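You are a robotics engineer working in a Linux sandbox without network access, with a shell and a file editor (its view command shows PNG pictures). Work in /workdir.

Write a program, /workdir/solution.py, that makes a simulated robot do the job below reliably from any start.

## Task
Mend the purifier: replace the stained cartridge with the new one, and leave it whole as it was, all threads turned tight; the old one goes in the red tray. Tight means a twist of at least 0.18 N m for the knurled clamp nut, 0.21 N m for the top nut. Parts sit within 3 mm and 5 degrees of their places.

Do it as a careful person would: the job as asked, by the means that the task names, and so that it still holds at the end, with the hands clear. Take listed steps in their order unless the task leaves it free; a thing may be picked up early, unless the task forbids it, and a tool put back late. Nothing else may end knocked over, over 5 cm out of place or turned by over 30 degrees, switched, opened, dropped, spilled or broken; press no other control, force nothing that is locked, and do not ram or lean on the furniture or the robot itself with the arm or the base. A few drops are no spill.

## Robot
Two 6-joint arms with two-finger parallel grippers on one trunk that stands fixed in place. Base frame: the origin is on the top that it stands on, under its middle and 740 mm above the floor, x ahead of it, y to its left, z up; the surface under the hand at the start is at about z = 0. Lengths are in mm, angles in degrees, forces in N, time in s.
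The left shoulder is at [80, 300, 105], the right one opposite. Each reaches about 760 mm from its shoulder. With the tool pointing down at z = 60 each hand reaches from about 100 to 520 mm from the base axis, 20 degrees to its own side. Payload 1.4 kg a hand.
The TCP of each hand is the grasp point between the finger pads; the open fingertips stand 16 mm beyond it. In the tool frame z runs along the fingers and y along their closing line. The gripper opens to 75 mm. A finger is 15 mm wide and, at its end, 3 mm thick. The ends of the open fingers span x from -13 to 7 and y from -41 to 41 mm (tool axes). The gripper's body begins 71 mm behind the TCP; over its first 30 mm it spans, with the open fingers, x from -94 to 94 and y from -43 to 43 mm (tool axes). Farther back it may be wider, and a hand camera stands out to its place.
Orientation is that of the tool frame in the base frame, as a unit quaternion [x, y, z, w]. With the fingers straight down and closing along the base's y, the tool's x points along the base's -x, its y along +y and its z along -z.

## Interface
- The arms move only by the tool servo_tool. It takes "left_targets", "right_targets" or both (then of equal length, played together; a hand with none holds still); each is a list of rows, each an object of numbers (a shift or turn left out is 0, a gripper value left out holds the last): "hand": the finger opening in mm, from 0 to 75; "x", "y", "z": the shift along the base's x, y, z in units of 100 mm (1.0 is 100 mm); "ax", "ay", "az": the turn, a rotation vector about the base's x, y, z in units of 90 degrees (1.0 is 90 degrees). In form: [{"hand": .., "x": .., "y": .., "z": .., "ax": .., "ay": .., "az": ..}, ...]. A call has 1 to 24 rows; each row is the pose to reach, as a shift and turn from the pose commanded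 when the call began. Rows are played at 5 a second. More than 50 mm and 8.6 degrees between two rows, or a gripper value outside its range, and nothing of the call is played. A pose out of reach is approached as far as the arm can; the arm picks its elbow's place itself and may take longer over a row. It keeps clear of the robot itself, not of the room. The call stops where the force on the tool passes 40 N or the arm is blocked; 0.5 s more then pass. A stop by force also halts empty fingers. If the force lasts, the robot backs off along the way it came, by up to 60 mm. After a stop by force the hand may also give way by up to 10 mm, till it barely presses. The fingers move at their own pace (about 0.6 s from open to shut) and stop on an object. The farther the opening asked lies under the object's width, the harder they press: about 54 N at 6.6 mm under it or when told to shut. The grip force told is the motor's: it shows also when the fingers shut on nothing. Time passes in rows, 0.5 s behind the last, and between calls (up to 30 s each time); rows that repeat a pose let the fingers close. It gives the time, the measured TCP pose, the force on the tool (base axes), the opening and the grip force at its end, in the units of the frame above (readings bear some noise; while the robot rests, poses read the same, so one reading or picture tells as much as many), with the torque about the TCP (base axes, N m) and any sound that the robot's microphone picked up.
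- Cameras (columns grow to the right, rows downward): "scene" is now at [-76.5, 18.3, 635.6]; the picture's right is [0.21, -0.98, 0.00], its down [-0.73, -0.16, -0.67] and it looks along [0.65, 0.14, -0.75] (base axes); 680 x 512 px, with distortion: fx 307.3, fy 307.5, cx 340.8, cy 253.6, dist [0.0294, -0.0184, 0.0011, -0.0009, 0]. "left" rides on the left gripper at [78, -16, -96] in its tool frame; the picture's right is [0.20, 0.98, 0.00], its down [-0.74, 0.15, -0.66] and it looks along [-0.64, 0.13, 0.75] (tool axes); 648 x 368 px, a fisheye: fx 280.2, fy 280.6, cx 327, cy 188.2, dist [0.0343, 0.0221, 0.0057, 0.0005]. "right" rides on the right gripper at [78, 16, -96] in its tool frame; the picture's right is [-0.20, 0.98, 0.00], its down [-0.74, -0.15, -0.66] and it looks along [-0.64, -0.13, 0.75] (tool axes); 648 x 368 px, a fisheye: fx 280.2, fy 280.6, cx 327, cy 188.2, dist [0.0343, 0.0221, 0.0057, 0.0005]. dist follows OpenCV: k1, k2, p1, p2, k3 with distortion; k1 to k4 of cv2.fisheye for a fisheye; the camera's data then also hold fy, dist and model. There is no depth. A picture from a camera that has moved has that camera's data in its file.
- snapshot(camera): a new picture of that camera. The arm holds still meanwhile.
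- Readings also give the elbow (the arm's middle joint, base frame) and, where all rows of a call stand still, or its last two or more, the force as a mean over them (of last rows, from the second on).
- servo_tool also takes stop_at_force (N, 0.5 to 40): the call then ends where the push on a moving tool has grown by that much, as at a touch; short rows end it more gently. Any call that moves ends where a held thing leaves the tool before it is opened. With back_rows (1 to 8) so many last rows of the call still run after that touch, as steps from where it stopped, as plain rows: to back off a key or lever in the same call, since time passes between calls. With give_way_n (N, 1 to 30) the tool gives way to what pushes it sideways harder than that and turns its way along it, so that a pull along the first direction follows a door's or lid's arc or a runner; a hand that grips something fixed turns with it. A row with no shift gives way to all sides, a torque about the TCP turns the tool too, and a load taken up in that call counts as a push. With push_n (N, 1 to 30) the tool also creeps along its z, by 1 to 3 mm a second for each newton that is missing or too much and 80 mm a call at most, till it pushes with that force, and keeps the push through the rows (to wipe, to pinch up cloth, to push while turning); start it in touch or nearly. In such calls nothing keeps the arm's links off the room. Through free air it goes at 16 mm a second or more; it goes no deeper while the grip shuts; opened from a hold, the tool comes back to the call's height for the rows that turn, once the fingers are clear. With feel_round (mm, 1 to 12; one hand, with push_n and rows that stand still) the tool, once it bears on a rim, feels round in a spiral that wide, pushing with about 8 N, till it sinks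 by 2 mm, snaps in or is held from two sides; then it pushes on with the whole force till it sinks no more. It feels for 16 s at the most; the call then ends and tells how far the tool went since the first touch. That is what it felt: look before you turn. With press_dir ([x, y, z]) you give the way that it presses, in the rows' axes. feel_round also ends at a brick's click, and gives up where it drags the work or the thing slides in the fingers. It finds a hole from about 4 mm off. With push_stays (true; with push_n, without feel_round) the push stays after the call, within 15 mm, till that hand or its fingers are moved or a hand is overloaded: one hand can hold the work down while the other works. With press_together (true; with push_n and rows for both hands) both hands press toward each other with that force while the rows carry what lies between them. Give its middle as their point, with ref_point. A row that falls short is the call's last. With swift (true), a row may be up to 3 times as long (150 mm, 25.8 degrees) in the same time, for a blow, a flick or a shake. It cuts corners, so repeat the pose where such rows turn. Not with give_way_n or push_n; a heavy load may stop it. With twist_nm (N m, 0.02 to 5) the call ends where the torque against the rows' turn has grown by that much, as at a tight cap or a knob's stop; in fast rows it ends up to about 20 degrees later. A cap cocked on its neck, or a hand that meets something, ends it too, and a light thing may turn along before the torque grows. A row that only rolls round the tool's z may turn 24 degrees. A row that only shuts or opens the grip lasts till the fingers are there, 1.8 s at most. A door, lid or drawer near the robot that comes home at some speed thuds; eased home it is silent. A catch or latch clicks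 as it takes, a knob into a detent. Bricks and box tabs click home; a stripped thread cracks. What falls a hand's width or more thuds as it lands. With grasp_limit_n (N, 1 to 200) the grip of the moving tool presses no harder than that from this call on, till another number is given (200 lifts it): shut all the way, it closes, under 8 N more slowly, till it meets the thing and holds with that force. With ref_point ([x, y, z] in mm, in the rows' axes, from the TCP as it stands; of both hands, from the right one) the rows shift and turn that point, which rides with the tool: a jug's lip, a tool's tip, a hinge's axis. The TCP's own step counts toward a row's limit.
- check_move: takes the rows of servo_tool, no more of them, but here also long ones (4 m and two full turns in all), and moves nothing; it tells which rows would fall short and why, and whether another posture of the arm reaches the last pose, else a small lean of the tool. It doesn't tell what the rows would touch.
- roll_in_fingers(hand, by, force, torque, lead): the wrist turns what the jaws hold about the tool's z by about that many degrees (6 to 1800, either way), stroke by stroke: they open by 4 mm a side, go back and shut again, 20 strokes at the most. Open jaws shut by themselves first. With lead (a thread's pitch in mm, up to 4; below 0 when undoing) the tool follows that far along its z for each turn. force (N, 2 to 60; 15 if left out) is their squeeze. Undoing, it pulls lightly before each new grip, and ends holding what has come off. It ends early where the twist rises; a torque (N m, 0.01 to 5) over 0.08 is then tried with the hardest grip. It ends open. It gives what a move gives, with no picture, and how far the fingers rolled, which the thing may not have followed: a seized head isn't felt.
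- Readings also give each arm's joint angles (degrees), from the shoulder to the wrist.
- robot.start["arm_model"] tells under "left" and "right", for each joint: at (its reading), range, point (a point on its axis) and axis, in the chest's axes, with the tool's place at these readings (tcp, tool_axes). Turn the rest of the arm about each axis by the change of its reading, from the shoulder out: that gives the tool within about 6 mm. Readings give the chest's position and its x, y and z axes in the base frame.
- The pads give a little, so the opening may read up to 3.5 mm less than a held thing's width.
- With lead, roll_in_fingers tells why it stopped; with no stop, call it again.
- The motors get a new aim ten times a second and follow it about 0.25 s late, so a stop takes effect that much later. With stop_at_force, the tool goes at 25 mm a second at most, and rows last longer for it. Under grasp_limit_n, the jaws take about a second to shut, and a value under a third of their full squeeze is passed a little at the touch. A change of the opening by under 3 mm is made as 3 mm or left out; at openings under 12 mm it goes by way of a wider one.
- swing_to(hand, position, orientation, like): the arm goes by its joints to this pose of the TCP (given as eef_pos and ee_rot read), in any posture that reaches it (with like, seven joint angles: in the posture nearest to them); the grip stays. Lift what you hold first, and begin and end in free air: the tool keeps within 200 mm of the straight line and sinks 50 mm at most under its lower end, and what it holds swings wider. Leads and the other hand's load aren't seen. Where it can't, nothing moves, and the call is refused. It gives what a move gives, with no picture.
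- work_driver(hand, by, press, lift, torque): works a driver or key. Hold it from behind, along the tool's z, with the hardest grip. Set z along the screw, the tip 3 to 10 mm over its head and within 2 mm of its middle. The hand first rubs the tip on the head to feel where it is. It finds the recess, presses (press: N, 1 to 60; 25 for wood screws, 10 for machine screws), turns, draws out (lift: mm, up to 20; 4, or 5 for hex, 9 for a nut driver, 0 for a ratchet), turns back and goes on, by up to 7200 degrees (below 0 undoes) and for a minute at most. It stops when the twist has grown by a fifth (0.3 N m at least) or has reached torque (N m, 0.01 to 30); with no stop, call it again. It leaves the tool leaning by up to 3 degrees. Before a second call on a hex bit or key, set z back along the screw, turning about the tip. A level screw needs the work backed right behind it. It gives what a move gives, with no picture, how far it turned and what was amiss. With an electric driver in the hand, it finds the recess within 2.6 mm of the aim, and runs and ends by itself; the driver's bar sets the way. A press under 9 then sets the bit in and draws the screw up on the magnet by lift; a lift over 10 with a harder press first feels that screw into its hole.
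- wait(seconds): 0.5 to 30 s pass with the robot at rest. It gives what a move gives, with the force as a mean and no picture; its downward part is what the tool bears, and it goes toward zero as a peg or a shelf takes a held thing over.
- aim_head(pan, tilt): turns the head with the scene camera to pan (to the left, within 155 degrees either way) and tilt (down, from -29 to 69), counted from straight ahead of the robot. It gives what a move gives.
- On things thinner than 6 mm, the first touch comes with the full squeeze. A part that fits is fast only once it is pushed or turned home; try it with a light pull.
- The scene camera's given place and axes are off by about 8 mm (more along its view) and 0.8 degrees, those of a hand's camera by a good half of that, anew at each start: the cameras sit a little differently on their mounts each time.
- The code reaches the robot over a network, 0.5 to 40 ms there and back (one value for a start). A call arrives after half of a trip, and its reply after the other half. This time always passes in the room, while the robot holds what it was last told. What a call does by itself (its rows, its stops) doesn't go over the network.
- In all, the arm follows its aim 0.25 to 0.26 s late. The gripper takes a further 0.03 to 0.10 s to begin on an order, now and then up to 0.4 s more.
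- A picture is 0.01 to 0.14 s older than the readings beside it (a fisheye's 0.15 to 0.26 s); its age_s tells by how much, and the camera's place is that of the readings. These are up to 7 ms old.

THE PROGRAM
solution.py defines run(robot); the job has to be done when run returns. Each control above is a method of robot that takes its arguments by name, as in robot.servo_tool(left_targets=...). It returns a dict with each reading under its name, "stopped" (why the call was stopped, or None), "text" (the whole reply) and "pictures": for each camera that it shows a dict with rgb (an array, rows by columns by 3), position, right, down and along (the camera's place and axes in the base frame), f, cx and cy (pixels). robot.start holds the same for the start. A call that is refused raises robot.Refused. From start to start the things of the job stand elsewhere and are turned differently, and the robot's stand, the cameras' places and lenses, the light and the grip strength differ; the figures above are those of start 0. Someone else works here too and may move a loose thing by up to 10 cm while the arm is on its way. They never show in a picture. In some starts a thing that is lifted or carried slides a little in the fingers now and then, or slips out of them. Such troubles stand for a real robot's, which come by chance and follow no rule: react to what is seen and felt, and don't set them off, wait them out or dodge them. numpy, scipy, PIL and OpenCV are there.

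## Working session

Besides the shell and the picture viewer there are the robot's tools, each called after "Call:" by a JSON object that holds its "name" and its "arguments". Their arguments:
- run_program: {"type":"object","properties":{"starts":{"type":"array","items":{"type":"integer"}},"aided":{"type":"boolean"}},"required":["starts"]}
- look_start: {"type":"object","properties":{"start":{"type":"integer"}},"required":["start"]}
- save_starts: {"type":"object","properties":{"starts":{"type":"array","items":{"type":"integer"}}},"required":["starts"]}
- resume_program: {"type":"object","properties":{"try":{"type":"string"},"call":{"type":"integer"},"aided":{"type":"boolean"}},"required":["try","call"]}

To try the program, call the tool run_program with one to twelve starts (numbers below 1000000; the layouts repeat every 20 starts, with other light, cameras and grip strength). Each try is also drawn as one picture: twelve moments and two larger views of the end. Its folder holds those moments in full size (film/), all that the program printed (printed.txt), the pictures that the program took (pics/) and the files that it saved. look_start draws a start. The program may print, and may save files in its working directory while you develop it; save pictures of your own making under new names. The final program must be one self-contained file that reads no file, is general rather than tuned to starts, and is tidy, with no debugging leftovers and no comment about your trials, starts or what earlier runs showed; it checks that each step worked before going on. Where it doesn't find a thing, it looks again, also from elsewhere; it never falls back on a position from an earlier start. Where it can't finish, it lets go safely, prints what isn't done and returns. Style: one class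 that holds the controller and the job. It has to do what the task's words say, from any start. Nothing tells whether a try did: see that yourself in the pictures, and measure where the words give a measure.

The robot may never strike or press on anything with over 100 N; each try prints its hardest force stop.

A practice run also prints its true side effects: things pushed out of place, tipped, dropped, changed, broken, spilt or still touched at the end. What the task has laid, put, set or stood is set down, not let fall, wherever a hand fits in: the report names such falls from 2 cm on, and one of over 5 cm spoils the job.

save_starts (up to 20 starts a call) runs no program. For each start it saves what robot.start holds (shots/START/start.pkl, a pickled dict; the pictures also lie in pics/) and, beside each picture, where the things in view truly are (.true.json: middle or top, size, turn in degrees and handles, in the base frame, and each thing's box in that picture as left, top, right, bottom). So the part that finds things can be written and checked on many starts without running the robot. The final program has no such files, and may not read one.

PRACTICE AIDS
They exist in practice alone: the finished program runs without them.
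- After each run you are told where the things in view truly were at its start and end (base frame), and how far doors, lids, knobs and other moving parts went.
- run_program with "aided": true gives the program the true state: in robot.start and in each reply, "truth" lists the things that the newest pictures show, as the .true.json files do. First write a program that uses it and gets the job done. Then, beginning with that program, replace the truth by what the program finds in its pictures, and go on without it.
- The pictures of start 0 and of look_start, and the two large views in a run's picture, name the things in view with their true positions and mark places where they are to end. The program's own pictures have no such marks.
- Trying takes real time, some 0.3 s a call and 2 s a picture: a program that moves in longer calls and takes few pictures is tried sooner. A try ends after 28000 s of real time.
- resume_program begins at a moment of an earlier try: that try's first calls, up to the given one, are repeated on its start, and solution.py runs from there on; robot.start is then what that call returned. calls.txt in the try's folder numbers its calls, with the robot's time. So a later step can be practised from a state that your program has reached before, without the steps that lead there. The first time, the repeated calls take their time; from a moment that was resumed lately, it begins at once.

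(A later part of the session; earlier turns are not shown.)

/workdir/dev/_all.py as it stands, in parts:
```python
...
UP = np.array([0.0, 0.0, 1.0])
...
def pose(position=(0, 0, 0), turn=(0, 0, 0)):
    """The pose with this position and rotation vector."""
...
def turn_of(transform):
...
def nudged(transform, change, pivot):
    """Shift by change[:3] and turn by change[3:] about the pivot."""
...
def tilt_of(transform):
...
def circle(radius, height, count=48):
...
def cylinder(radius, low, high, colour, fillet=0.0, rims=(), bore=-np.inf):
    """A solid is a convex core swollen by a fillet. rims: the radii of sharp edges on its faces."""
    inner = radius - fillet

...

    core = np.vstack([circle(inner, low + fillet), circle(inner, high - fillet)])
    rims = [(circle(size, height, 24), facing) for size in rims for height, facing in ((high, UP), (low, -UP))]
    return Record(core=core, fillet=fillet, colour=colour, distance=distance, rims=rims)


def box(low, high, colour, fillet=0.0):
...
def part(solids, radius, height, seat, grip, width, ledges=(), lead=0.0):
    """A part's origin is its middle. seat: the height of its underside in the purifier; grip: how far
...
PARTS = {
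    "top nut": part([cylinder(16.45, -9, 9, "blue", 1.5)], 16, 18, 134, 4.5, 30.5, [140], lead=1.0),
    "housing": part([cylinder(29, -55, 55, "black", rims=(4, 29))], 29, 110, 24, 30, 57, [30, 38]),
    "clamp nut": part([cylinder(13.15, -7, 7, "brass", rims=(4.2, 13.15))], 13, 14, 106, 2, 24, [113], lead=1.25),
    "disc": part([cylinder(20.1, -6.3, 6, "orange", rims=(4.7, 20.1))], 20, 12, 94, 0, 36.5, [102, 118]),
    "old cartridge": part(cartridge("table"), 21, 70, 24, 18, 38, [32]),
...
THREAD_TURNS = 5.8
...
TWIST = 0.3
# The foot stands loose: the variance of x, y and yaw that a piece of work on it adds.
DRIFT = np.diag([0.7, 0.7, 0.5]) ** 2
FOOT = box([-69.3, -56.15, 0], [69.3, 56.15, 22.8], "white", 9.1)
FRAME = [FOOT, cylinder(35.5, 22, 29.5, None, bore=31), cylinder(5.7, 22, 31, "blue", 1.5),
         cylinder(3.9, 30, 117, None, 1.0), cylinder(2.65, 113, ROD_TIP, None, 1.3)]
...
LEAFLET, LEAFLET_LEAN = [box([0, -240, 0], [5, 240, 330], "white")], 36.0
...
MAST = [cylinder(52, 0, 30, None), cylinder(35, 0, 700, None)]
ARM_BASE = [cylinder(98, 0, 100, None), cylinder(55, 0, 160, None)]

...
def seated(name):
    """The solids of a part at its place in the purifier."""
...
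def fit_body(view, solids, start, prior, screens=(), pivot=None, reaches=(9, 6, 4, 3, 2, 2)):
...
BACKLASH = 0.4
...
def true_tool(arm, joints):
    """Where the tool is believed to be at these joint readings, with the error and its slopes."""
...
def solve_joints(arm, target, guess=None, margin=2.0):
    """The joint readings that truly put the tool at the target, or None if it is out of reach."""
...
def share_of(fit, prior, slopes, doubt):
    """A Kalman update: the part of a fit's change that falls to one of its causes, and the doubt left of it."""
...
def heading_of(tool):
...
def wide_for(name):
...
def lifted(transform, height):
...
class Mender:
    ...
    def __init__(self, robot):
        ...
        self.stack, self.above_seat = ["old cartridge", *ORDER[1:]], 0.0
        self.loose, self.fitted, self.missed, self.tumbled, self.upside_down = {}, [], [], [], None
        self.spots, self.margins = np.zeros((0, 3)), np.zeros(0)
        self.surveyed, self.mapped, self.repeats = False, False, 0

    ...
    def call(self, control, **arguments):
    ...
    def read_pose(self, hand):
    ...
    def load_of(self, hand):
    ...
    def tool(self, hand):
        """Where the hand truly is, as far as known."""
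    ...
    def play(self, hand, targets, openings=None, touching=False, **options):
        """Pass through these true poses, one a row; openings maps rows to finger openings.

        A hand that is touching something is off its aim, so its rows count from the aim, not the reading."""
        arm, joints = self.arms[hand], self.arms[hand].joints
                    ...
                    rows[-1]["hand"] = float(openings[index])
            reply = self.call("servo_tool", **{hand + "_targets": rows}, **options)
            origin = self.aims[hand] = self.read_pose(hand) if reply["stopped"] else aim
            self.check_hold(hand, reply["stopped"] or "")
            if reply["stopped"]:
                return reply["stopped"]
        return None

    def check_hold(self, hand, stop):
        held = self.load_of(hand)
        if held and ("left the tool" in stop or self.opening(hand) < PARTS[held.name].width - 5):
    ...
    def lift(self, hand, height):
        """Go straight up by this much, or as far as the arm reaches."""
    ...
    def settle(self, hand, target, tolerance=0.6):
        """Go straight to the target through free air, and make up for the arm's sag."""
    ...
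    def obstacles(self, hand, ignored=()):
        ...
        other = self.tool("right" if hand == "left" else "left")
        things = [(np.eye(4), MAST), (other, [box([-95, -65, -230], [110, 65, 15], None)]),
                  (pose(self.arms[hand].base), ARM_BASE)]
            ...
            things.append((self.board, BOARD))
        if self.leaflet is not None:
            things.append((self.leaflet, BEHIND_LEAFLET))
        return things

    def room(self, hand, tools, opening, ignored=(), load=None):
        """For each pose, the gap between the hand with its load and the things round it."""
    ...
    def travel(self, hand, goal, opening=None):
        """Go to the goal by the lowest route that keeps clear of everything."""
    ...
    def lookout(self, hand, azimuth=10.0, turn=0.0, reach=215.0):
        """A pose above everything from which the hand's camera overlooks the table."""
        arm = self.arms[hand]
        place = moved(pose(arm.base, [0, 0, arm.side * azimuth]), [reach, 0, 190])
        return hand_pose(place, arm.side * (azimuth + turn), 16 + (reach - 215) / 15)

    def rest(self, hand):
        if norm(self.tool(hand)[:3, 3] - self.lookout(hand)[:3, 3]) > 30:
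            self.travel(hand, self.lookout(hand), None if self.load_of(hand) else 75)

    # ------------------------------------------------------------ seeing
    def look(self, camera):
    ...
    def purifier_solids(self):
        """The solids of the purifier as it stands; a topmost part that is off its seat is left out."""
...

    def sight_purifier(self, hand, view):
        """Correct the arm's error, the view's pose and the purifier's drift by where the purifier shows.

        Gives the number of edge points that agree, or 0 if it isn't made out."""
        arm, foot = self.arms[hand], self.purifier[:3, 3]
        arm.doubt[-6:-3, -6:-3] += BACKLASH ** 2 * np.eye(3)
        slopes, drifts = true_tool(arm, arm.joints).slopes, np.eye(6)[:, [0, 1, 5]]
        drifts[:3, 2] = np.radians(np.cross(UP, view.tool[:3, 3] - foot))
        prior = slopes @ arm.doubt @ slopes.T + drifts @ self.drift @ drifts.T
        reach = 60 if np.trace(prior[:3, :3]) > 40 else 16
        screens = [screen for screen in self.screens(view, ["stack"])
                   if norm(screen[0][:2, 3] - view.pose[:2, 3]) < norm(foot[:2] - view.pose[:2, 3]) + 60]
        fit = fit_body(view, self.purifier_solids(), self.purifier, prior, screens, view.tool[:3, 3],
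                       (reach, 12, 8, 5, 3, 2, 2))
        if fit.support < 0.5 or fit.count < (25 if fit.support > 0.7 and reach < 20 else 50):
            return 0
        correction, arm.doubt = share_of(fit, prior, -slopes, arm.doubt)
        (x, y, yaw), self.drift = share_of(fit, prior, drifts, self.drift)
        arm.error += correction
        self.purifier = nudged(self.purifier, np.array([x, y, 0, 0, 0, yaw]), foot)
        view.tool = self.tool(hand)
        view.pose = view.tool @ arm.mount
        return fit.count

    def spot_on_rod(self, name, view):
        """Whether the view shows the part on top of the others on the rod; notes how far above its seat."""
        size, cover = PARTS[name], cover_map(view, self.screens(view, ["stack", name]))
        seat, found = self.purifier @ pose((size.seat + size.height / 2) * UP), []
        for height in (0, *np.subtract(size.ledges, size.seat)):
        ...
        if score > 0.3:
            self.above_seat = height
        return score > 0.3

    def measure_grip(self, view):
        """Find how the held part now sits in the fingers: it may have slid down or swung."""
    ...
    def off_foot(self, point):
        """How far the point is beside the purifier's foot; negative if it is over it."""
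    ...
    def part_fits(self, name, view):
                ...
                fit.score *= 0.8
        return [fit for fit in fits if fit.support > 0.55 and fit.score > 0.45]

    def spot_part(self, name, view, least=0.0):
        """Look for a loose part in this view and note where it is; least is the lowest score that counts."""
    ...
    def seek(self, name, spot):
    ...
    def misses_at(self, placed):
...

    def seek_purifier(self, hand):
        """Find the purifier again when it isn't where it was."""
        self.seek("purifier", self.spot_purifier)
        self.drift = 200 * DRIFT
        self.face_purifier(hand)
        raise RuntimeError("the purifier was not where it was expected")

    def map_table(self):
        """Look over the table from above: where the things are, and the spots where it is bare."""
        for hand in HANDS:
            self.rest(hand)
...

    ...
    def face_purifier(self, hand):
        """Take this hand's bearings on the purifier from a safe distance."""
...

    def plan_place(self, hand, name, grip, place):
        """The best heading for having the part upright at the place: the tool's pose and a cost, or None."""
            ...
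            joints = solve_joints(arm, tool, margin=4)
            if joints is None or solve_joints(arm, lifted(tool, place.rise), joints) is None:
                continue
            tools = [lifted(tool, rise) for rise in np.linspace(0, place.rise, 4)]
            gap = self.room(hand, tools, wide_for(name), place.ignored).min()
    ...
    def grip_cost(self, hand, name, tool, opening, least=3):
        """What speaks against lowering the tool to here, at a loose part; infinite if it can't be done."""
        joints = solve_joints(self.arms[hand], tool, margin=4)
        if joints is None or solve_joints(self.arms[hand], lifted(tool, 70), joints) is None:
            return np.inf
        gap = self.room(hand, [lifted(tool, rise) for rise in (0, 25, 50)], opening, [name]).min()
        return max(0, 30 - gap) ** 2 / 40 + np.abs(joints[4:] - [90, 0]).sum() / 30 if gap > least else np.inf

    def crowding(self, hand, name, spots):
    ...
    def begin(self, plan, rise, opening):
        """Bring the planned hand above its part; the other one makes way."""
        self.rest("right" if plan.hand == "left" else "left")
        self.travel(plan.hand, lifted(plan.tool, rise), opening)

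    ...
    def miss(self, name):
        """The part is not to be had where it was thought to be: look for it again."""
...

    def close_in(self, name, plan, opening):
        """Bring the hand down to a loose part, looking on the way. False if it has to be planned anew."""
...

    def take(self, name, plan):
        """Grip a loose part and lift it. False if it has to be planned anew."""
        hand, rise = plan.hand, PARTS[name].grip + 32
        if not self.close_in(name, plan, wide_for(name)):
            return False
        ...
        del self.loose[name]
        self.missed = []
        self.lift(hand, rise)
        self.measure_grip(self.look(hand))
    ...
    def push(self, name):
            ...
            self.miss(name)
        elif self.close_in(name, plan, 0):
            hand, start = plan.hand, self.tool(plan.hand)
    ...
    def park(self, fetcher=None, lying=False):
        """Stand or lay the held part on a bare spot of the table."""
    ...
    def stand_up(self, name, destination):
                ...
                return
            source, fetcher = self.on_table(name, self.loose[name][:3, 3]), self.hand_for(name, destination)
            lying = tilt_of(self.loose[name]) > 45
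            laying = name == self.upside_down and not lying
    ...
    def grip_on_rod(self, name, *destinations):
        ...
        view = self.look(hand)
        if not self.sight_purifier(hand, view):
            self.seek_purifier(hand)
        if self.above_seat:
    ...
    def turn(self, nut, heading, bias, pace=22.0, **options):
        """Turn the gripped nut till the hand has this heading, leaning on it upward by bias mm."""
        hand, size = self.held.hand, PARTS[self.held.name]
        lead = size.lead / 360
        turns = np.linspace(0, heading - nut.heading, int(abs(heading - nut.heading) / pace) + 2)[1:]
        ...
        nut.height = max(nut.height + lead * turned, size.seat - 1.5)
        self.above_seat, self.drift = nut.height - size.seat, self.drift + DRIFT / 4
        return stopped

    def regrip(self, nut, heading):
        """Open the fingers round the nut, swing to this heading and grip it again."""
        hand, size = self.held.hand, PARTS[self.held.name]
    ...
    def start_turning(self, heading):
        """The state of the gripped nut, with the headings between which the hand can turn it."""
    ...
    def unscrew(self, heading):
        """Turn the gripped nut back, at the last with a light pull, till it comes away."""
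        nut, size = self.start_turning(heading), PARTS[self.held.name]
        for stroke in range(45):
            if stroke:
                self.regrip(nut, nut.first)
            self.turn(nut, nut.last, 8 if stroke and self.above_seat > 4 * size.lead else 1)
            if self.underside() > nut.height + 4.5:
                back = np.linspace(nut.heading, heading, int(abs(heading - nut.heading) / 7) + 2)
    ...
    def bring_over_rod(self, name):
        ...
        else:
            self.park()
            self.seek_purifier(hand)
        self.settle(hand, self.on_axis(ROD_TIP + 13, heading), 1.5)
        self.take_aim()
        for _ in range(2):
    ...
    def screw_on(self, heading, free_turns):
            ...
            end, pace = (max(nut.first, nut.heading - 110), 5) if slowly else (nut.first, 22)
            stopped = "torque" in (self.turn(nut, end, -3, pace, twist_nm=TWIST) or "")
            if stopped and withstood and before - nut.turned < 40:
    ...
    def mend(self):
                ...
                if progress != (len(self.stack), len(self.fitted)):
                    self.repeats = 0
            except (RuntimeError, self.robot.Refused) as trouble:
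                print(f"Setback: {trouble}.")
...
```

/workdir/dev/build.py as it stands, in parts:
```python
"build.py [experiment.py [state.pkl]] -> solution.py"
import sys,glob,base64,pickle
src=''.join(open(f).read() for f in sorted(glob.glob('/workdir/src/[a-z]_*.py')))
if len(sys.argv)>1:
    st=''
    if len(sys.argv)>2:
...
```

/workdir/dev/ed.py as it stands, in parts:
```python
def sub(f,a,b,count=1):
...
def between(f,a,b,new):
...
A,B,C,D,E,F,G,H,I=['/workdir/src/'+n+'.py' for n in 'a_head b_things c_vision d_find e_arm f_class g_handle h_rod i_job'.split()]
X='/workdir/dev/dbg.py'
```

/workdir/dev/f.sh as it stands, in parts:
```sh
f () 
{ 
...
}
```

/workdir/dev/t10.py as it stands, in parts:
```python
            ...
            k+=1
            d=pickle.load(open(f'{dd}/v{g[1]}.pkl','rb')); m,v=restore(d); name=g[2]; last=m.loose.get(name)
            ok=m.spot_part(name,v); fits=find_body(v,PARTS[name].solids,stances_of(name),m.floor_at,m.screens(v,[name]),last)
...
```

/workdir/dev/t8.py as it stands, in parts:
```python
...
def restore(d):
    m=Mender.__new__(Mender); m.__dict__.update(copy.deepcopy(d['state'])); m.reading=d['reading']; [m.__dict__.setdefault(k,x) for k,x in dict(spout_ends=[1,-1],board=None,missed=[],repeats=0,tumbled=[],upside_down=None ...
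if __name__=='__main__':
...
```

View /workdir/pics/a.png

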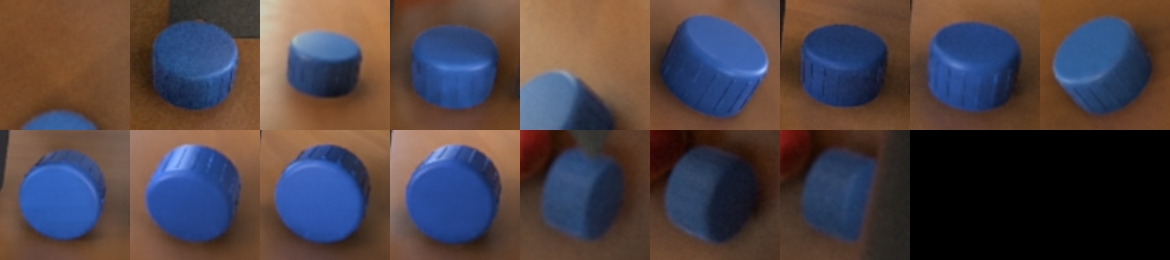

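```bash
cd /workdir; cp -r src src_ctx9a; cd dev; cat > /tmp/e.py <<'E'
import sys; sys.path.insert(0,'/workdir/dev')
from ed import *
sub(B,'''"top nut": part([cylinder(16.45, -9, 9, "blue", 1.5)], 16,''','''"top nut": part([cylinder(16.45, -9, 9, "blue", 1.5, [15.6])], 16,''')
sub(F,'''        return [fit for fit in fits if fit.support > 0.55 and fit.score > 0.45]
''','''        fits = [fit for fit in fits if fit.support > 0.55 and fit.score > 0.45]
        return [fit for fit in fits if not any(
            rival.support > fit.support + 0.1 and norm(rival.pose[:3, 3] - fit.pose[:3, 3]) < 25 for rival in fits)]
''')
# off-seat top part is a screen
sub(F,'''        if self.leaflet is not None:
            things.append((self.leaflet, LEAFLET))
''','''        if self.above_seat and self.stack[-1] not in ignored:
            things.append((lifted(self.purifier, self.above_seat), seated(self.stack[-1])))
        if self.leaflet is not None:
            things.append((self.leaflet, LEAFLET))
''')
between(F,'    def sight_purifier(','    def spot_on_rod(','''    def sight_purifier(self, hand, view):
        """Correct the arm's error, the view's pose and the purifier's drift by where the purifier shows.

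        Gives the number of edge points that agree, or 0 if it isn't made out, even some way off its place."""
        arm, foot = self.arms[hand], self.purifier[:3, 3]
        arm.doubt[-6:-3, -6:-3] += BACKLASH ** 2 * np.eye(3)
        slopes, drifts = true_tool(arm, arm.joints).slopes, np.eye(6)[:, [0, 1, 5]]
        drifts[:3, 2] = np.radians(np.cross(UP, view.tool[:3, 3] - foot))
        screens = [screen for screen in self.screens(view, ["stack"])
                   if norm(screen[0][:2, 3] - view.pose[:2, 3]) < norm(foot[:2] - view.pose[:2, 3]) + 60]
        for drift, support, count in ((self.drift, 0.5, 50), (self.drift + SHOVE, 0.65, 90)):
            prior = slopes @ arm.doubt @ slopes.T + drifts @ drift @ drifts.T
            reach = 60 if np.trace(prior[:3, :3]) > 40 else 16
            fit = fit_body(view, self.purifier_solids(), self.purifier, prior, screens, view.tool[:3, 3],
                           (reach, 12, 8, 5, 3, 2, 2))
            if fit.support >= support and fit.count >= (25 if fit.support > 0.7 and reach < 20 else count):
                break
        else:
            return 0
        correction, arm.doubt = share_of(fit, prior, -slopes, arm.doubt)
        (x, y, yaw), self.drift = share_of(fit, prior, drifts, drift)
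        arm.error += correction
        self.purifier = nudged(self.purifier, np.array([x, y, 0, 0, 0, yaw]), foot)
        view.tool = self.tool(hand)
        view.pose = view.tool @ arm.mount
        return fit.count

''')
sub(B,'''DRIFT = np.diag([0.7, 0.7, 0.5]) ** 2
''','''DRIFT = np.diag([0.7, 0.7, 0.5]) ** 2
SHOVE = np.diag([10.0, 10.0, 7.0]) ** 2
''')
sub(B,"the variance of x, y and yaw that a piece of work on it adds.","the variance of x, y and yaw that a piece of work on it adds, and that a shove does.")
sub(F,"self.drift = 200 * DRIFT","self.drift = SHOVE")
E
python /tmp/e.py; cat > n4.py <<'E'
"held top nut: fit with and without rims; sight with rims"
from t8 import *
import random,re
random.seed(3); fs=[]
for f in glob.glob('/workdir/runs/02[278]_start*/log.txt'):
    for l in open(f):
        g=re.match(r'\[(\d+) t\d+\]\s+grip top nut',l)
        if g and 'start63' not in f and os.path.exists(p:=f.replace('log.txt',f'v{g[1]}.pkl')): fs.append(p)
random.shuffle(fs); D=[]
for f in fs[:50]:
    d=pickle.load(open(f,'rb')); r=[]
    for rims in ((),(15.6,)):
        PARTS['top nut'].solids=[cylinder(16.45,-9,9,'blue',1.5,rims=rims)]
        m,v=restore(d); s=m.measure_grip(v); r.append((s,v.tool@m.held.grip))
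    R=pose(turn=[0,0,heading_of(v.tool)])[:3,:3]
    D.append(np.r_[r[0][0],r[1][0],(r[1][1][:3,3]-r[0][1][:3,3])@R,turn_of(r[1][1]@inv(r[0][1]))@R])
print(len(D)); print(np.percentile(D,[0,10,50,90,100],axis=0))
E
OMP_NUM_THREADS=1 timeout 500 python n4.py
```

```text
50
[[ 0.87  0.7  -2.43 -0.48 -0.07 -0.4  -0.18 -0.03]
 [ 0.94  0.8  -1.17 -0.24  0.05 -0.24  0.1  -0.02]
 [ 1.    0.84 -0.49 -0.05  0.41 -0.11  0.88 -0.  ]
 [ 1.    0.89 -0.06  0.06  0.85  0.14  1.7   0.01]
 [ 1.    0.94  0.07  0.42  2.03  0.59  3.43  0.12]]
```

```bash
cd /workdir/dev; cat > n5.py <<'E'
from t8 import *
import random,re
random.seed(3); fs=[]
for f in glob.glob('/workdir/runs/02[278]_start*/log.txt'):
    for l in open(f):
        g=re.match(r'\[(\d+) t\d+\]\s+grip top nut',l)
        if g and 'start63' not in f and os.path.exists(p:=f.replace('log.txt',f'v{g[1]}.pkl')): fs.append(p)
random.shuffle(fs); V=[(16.0,8.56),(16.2,8.2),(16.4,7.8),(15.8,8.7)]; D=[[] for _ in V]
for f in fs[:30]:
    d=pickle.load(open(f,'rb')); m,v=restore(d); g0=m.held.grip.copy()
    def go(var):
        S=cylinder(16.45,-9,9,'blue',1.5)
        if var: S.rims=[(circle(var[0],var[1],24),UP),(circle(var[0],-var[1],24),-UP)]
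        PARTS['top nut'].solids=[S]; m.held.grip=g0.copy(); s=m.measure_grip(v); return s,v.tool@m.held.grip
    R=pose(turn=[0,0,heading_of(v.tool)])[:3,:3]; a=go(None)
    for k,var in enumerate(V):
        b=go(var); D[k].append(np.r_[b[0],(b[1][:3,3]-a[1][:3,3])@R,turn_of(b[1]@inv(a[1]))@R])
for var,x in zip(V,D): print(var); print(np.percentile(x,[10,50,90],axis=0))
E
OMP_NUM_THREADS=1 timeout 500 python n5.py
```

```text
(16.0, 8.56)
[[ 0.84  0.03 -0.07 -0.31 -0.13 -0.71 -0.  ]
 [ 0.91  0.22  0.01 -0.19  0.   -0.48  0.  ]
 [ 0.96  0.38  0.07 -0.04  0.19 -0.15  0.02]]
(16.2, 8.2)
[[ 0.86 -0.26 -0.05 -0.07 -0.22 -0.2  -0.01]
 [ 0.92 -0.09 -0.01  0.05 -0.03  0.1  -0.  ]
 [ 0.96  0.08  0.04  0.21  0.15  0.47  0.01]]
(16.4, 7.8)
[[ 0.84 -0.69 -0.12  0.16 -0.37  0.35 -0.02]
 [ 0.91 -0.42 -0.05  0.36 -0.12  0.84 -0.01]
 [ 0.96 -0.19  0.02  0.57  0.17  1.25  0.  ]]
(15.8, 8.7)
[[ 0.8  -0.53 -0.08 -0.31 -0.19 -0.85 -0.01]
 [ 0.85  0.19  0.01 -0.15  0.05 -0.35  0.  ]
 [ 0.92  0.36  0.04  0.53  0.2   1.41  0.01]]
```

```bash
cd /workdir/dev; cat > /tmp/e.py <<'E'
import sys; sys.path.insert(0,'/workdir/dev')
from ed import *
sub(B,'1.5, [15.6])], 16,','1.5, [16.2])], 16,')
sub(A,'''    rims = [(circle(size, height, 24), facing) for size in rims for height, facing in ((high, UP), (low, -UP))]
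''','''    faces = ((high - 0.55 * fillet, UP), (low + 0.55 * fillet, -UP))
    rims = [(circle(size, height, 24), facing) for size in rims for height, facing in faces]
''')
sub(A,'the radii of sharp edges on its faces','the radii of edges on its faces')
# falling short
sub(F,'''            reply = self.call("servo_tool", **{hand + "_targets": rows}, **options)
            origin = self.aims[hand] = self.read_pose(hand) if reply["stopped"] else aim
            self.check_hold(hand, reply["stopped"] or "")
            if reply["stopped"]:
                return reply["stopped"]
        return None
''','''            reply = self.call("servo_tool", **{hand + "_targets": rows}, **options)
            short = "out of reach" in reply["text"] and norm(self.read_pose(hand)[:3, 3] - aim[:3, 3]) > 14
            stop = reply["stopped"] or ("it fell short" if short else "")
            origin = self.aims[hand] = self.read_pose(hand) if stop else aim
            self.check_hold(hand, stop)
            if stop:
                return stop
        return ""
''')
sub(F,'''openings maps rows to finger openings.

''','''openings maps rows to finger openings. Tells what stopped it.

''')
sub(H,'''"torque" in (self.turn(nut, end, -3, pace, twist_nm=TWIST) or "")''','''"torque" in self.turn(nut, end, -3, pace, twist_nm=TWIST)''')
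sub(F,'''[box([-95, -65, -230], [110, 65, 15], None)]''','''OTHER_HAND''')
sub(B,'''ARM_BASE = [''','''OTHER_HAND = [box([-105, -75, -230], [115, 75, 15], None)]
ARM_BASE = [''')
sub(F,'''    def rest(self, hand):
        if norm(self.tool(hand)[:3, 3] - self.lookout(hand)[:3, 3]) > 30:
            self.travel(hand, self.lookout(hand), None if self.load_of(hand) else 75)
''','''    def rest(self, hand, azimuth=10.0):
        if norm(self.tool(hand)[:3, 3] - self.lookout(hand, azimuth)[:3, 3]) > 30:
            self.travel(hand, self.lookout(hand, azimuth), None if self.load_of(hand) else 75)
''')
sub(G,'''        self.rest("right" if plan.hand == "left" else "left")
''','''        across = plan.tool[1, 3] * self.arms[plan.hand].side < -60
        self.rest("right" if plan.hand == "left" else "left", 35 if across else 10)
''')
# barred approaches, far reach
sub(G,'''    def plan_place(self''','''    def has_failed(self, hand, tool):
        """Whether the hand has lately been kept from getting to about this pose."""
        return any(plan.hand == hand and norm(plan.tool[:3, 3] - tool[:3, 3]) < 25
                   and norm(turn_of(inv(plan.tool) @ tool)) < 40 for plan in self.failed)

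    def plan_place(self''')
sub(G,'''            if joints is None or solve_joints(arm, lifted(tool, place.rise), joints) is None:
                continue
''','''            if joints is None or self.has_failed(hand, tool):
                continue
            if solve_joints(arm, lifted(tool, place.rise), joints) is None:
                continue
''')
sub(G,'''        joints = solve_joints(self.arms[hand], tool, margin=4)
        if joints is None or solve_joints(self.arms[hand], lifted(tool, 70), joints) is None:
            return np.inf
        gap = self.room(hand, [lifted(tool, rise) for rise in (0, 25, 50)], opening, [name]).min()
        return max(0, 30 - gap) ** 2 / 40 + np.abs(joints[4:] - [90, 0]).sum() / 30 if gap > least else np.inf
''','''        arm = self.arms[hand]
        joints = solve_joints(arm, tool, margin=4)
        if joints is None or self.has_failed(hand, tool) or solve_joints(arm, lifted(tool, 70), joints) is None:
            return np.inf
        gap = self.room(hand, [lifted(tool, rise) for rise in (0, 25, 50)], opening, [name]).min()
        strain = np.abs(joints[4:] - [90, 0]).sum() / 30 + max(0, norm(tool[:2, 3] - arm.base[:2]) - 420) / 8
        return max(0, 30 - gap) ** 2 / 40 + strain if gap > least else np.inf
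''')
between(G,'    def close_in(','    def take(','''    def check_free(self, name):
        """A part that stands round the rod is not loose: it belongs to the stack."""
        size, placed = PARTS[name], self.loose[name]
        if norm(placed[:2, 3] - self.purifier[:2, 3]) < 9 and tilt_of(placed) < 45:
            self.stack.append(name)
            self.above_seat = max(self.loose.pop(name)[2, 3] - size.height / 2 - size.seat, 0.1)
            raise RuntimeError(f"the {name} is still on the rod")

    def close_in(self, name, plan, opening):
        """Bring the hand down to a loose part, looking on the way. False if it has to be planned anew."""
        hand, planned, rise = plan.hand, self.loose[name], PARTS[name].grip + 32
        self.begin(plan, rise, opening)
        for height, allowed in ((rise, 30), (0, 7)):
            before, view = self.loose[name], self.look(hand)
            if self.off_foot(before[:3, 3]) < 0:
                self.sight_purifier(hand, view)
            if not self.spot_part(name, view) and height and not self.misses_at(before):
                self.miss(name)
                return False
            self.check_free(name)
            change, target = inv(before) @ self.loose[name], self.loose[name] @ inv(planned) @ plan.tool
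            blocked = height and self.room(hand, [target], opening, [name])[0] < -4
            if blocked or norm(change[:3, 3]) > allowed or tilt_of(change) > 15:
                self.lift(hand, rise - height)
                return False
            if height:
                self.settle(hand, lifted(target, height), 2.0)
            self.settle(hand, target, 2.0 if height else 0.8)
        return True

    def approach(self, name, plan, opening):
        """Close in on a loose part; a plan that the hand is kept from following is not made again."""
        try:
            return self.close_in(name, plan, opening)
        except RuntimeError:
            self.failed.append(plan)
            raise

''')
sub(G,'if not self.close_in(name, plan, wide_for(name)):','if not self.approach(name, plan, wide_for(name)):')
sub(G,'elif self.close_in(name, plan, 0):','elif self.approach(name, plan, 0):')
sub(G,'''        self.missed = []
''','''        self.missed, self.failed = [], []
''')
sub(G,'''                return
            source, fetcher''','''                return
            self.check_free(name)
            source, fetcher''')
sub(F,'''        self.loose, self.fitted, self.missed, self.tumbled, self.upside_down = {}, [], [], [], None
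''','''        self.loose, self.fitted, self.tumbled, self.upside_down = {}, [], [], None
        self.missed, self.failed = [], []
''')
sub(F,'self.surveyed, self.mapped, self.repeats = False, False, 0','self.surveyed, self.mapped, self.confirmed, self.repeats = False, False, False, 0')
between(F,'    def seek_purifier(','    def map_table(','''    def seek_purifier(self, hand):
        """Look for the purifier when it isn't made out. If it hasn't moved, the next try may do without that sight."""
        before = self.purifier
        self.seek("purifier", self.spot_purifier)
        self.drift = SHOVE
        self.face_purifier(hand)
        self.confirmed = norm(self.purifier[:3, 3] - before[:3, 3]) < 12
        raise RuntimeError("the purifier was not made out where it was expected")

''')
sub(H,'''        if not self.sight_purifier(hand, view):
            self.seek_purifier(hand)''','''        if not self.sight_purifier(hand, view) and not self.confirmed:
            self.seek_purifier(hand)''')
sub(H,'''        else:
            self.park()
            self.seek_purifier(hand)
''','''        else:
            if not self.confirmed:
                self.park()
                self.seek_purifier(hand)
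''')
sub(I,'''                    self.repeats = 0
''','''                    self.repeats, self.confirmed, self.failed = 0, False, []
''')
sub(F,'''            self.above_seat = height
''','''            self.above_seat = height if size.lead or abs(height) > 2 else 0.0
''')
sub(H,'''        self.above_seat, self.drift = nut.height - size.seat, self.drift + DRIFT / 4
''','''        self.above_seat, self.drift = nut.height - size.seat, self.drift + DRIFT / 4
        if norm((self.tool(hand) @ self.held.grip)[:2, 3] - self.purifier[:2, 3]) > 3.5:
            self.drift = self.drift + SHOVE / 10
            self.sight_purifier(hand, self.look(hand))
''')
sub(H,'''leaning on it upward by bias mm."""''','''leaning on it upward by bias mm.

        If the nut draws the hand aside, the purifier has crept and is sighted again."""''')
sub(H,'''        nut, size = self.start_turning(heading), PARTS[self.held.name]
        for stroke in range(45):
            if stroke:
                self.regrip(nut, nut.first)
            self.turn(nut, nut.last, 8 if stroke and self.above_seat > 4 * size.lead else 1)
''','''        nut = self.start_turning(heading)
        undone = (self.above_seat + 1.5) / PARTS[self.held.name].lead if self.above_seat else 0
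        for stroke in range(45):
            if stroke:
                self.regrip(nut, nut.first)
            self.turn(nut, nut.last, 8 if undone + nut.turned / 360 > THREAD_TURNS - 1 else 1)
''')
E
python /tmp/e.py; sed -i 's/tumbled=\[\],upside_down=None,mapped=True/tumbled=[],upside_down=None,mapped=True,failed=[],confirmed=False/' t8.py; grep -n "tumbled" p1.py p4.py smoke.py | head; cat > /tmp/q.py <<'E'
import sys; sys.path.insert(0,'/workdir/dev')
from t9 import *
for run,n in (('028_start61',124),('028_start64',89),('028_start76',151),('028_start77',114),('028_start73',64)):
    while not os.path.exists(f'/workdir/runs/{run}/v{n}.pkl'): n+=1
    d=pickle.load(open(f'/workdir/runs/{run}/v{n}.pkl','rb')); m,v=restore(d); p=m.purifier
    print(run,n,m.stack[-1:],m.above_seat,m.sight_purifier(d['camera'],v),m.purifier[:3,3]-p[:3,3],turn_of(m.purifier@inv(p)))
    if n==151: print(m.spot_on_rod('clamp nut',v),m.above_seat)
E
python /tmp/q.py; cd ../runs; export RUN=028; source ../dev/f.sh; f 76 66 72 200
```

```text
028_start61 124 ['housing'] -0.42793362678237656 70 [-0.08 -0.16  0.  ] [0.   0.   0.12]
028_start64 89 ['housing'] 13.39662037997762 58 [0.23 0.42 0.  ] [ 0.    0.   -0.08]
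028_start76 151 ['disc'] 0.0 233 [ -5.56 -11.4    0.  ] [ 0.    0.   10.67]
True 6.172608000906948
028_start77 114 ['housing'] 12.858537898099414 76 [0.08 0.52 0.  ] [0.   0.   0.16]
028_start73 64 ['top nut'] 0.0 0 [0. 0. 0.] [0. 0. 0.]
[66 t128] INDUCED top nut [ 249.5 -103.   208.8]
[66 t128] SETBACK RuntimeError('the top nut slipped out of the fingers') ['step:1800', 'park:1499', 'travel:1923', 'travel:960', 'play:1961', 'check_hold:849']
[66 t128] checkpoint stack ['housing'] held None fitted 0 wall 692
[68 t129]      TRUTH top nut [173.0, -66.0, 149.0] tilt 0 yaw 16.0
[68 t129]   spot top nut True [188.9 -84.4 148.6] [0. 0. 1.] ['0.90/1.00', '0.88/0.77', '0.88/0.77']
[68 t129] checkpoint stack ['housing'] held None fitted 0 wall 697
[69 t132]   travel right [187.  -87.6 195.7] hd 59 pitch 20 miss [-1.4  1.2  0.1] w 53.8
[70 t132]   spot top nut True [189.9 -83.6 149.2] [0. 0. 1.] ['1.00/1.00']
```

```bash
cd /workdir/dev
rm -f ../runs/02[2-6]_start*/v*.pkl; python build.py && python smoke.py 2>&1 | tail -4; python build.py r6.py; awk 'length>120' ../src/*.py
```

```text
1907 lines
Setback: the left camera doesn't make out the purifier.
Setback: the left camera doesn't make out the purifier.
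Setback: the left camera doesn't make out the purifier.
Not done: the new cartridge is not fitted; the disc is not fitted; the clamp nut is not fitted; the housing is not fitted; the top nut is not fitted; the old cartridge is not in the red tray.
2020 lines
```

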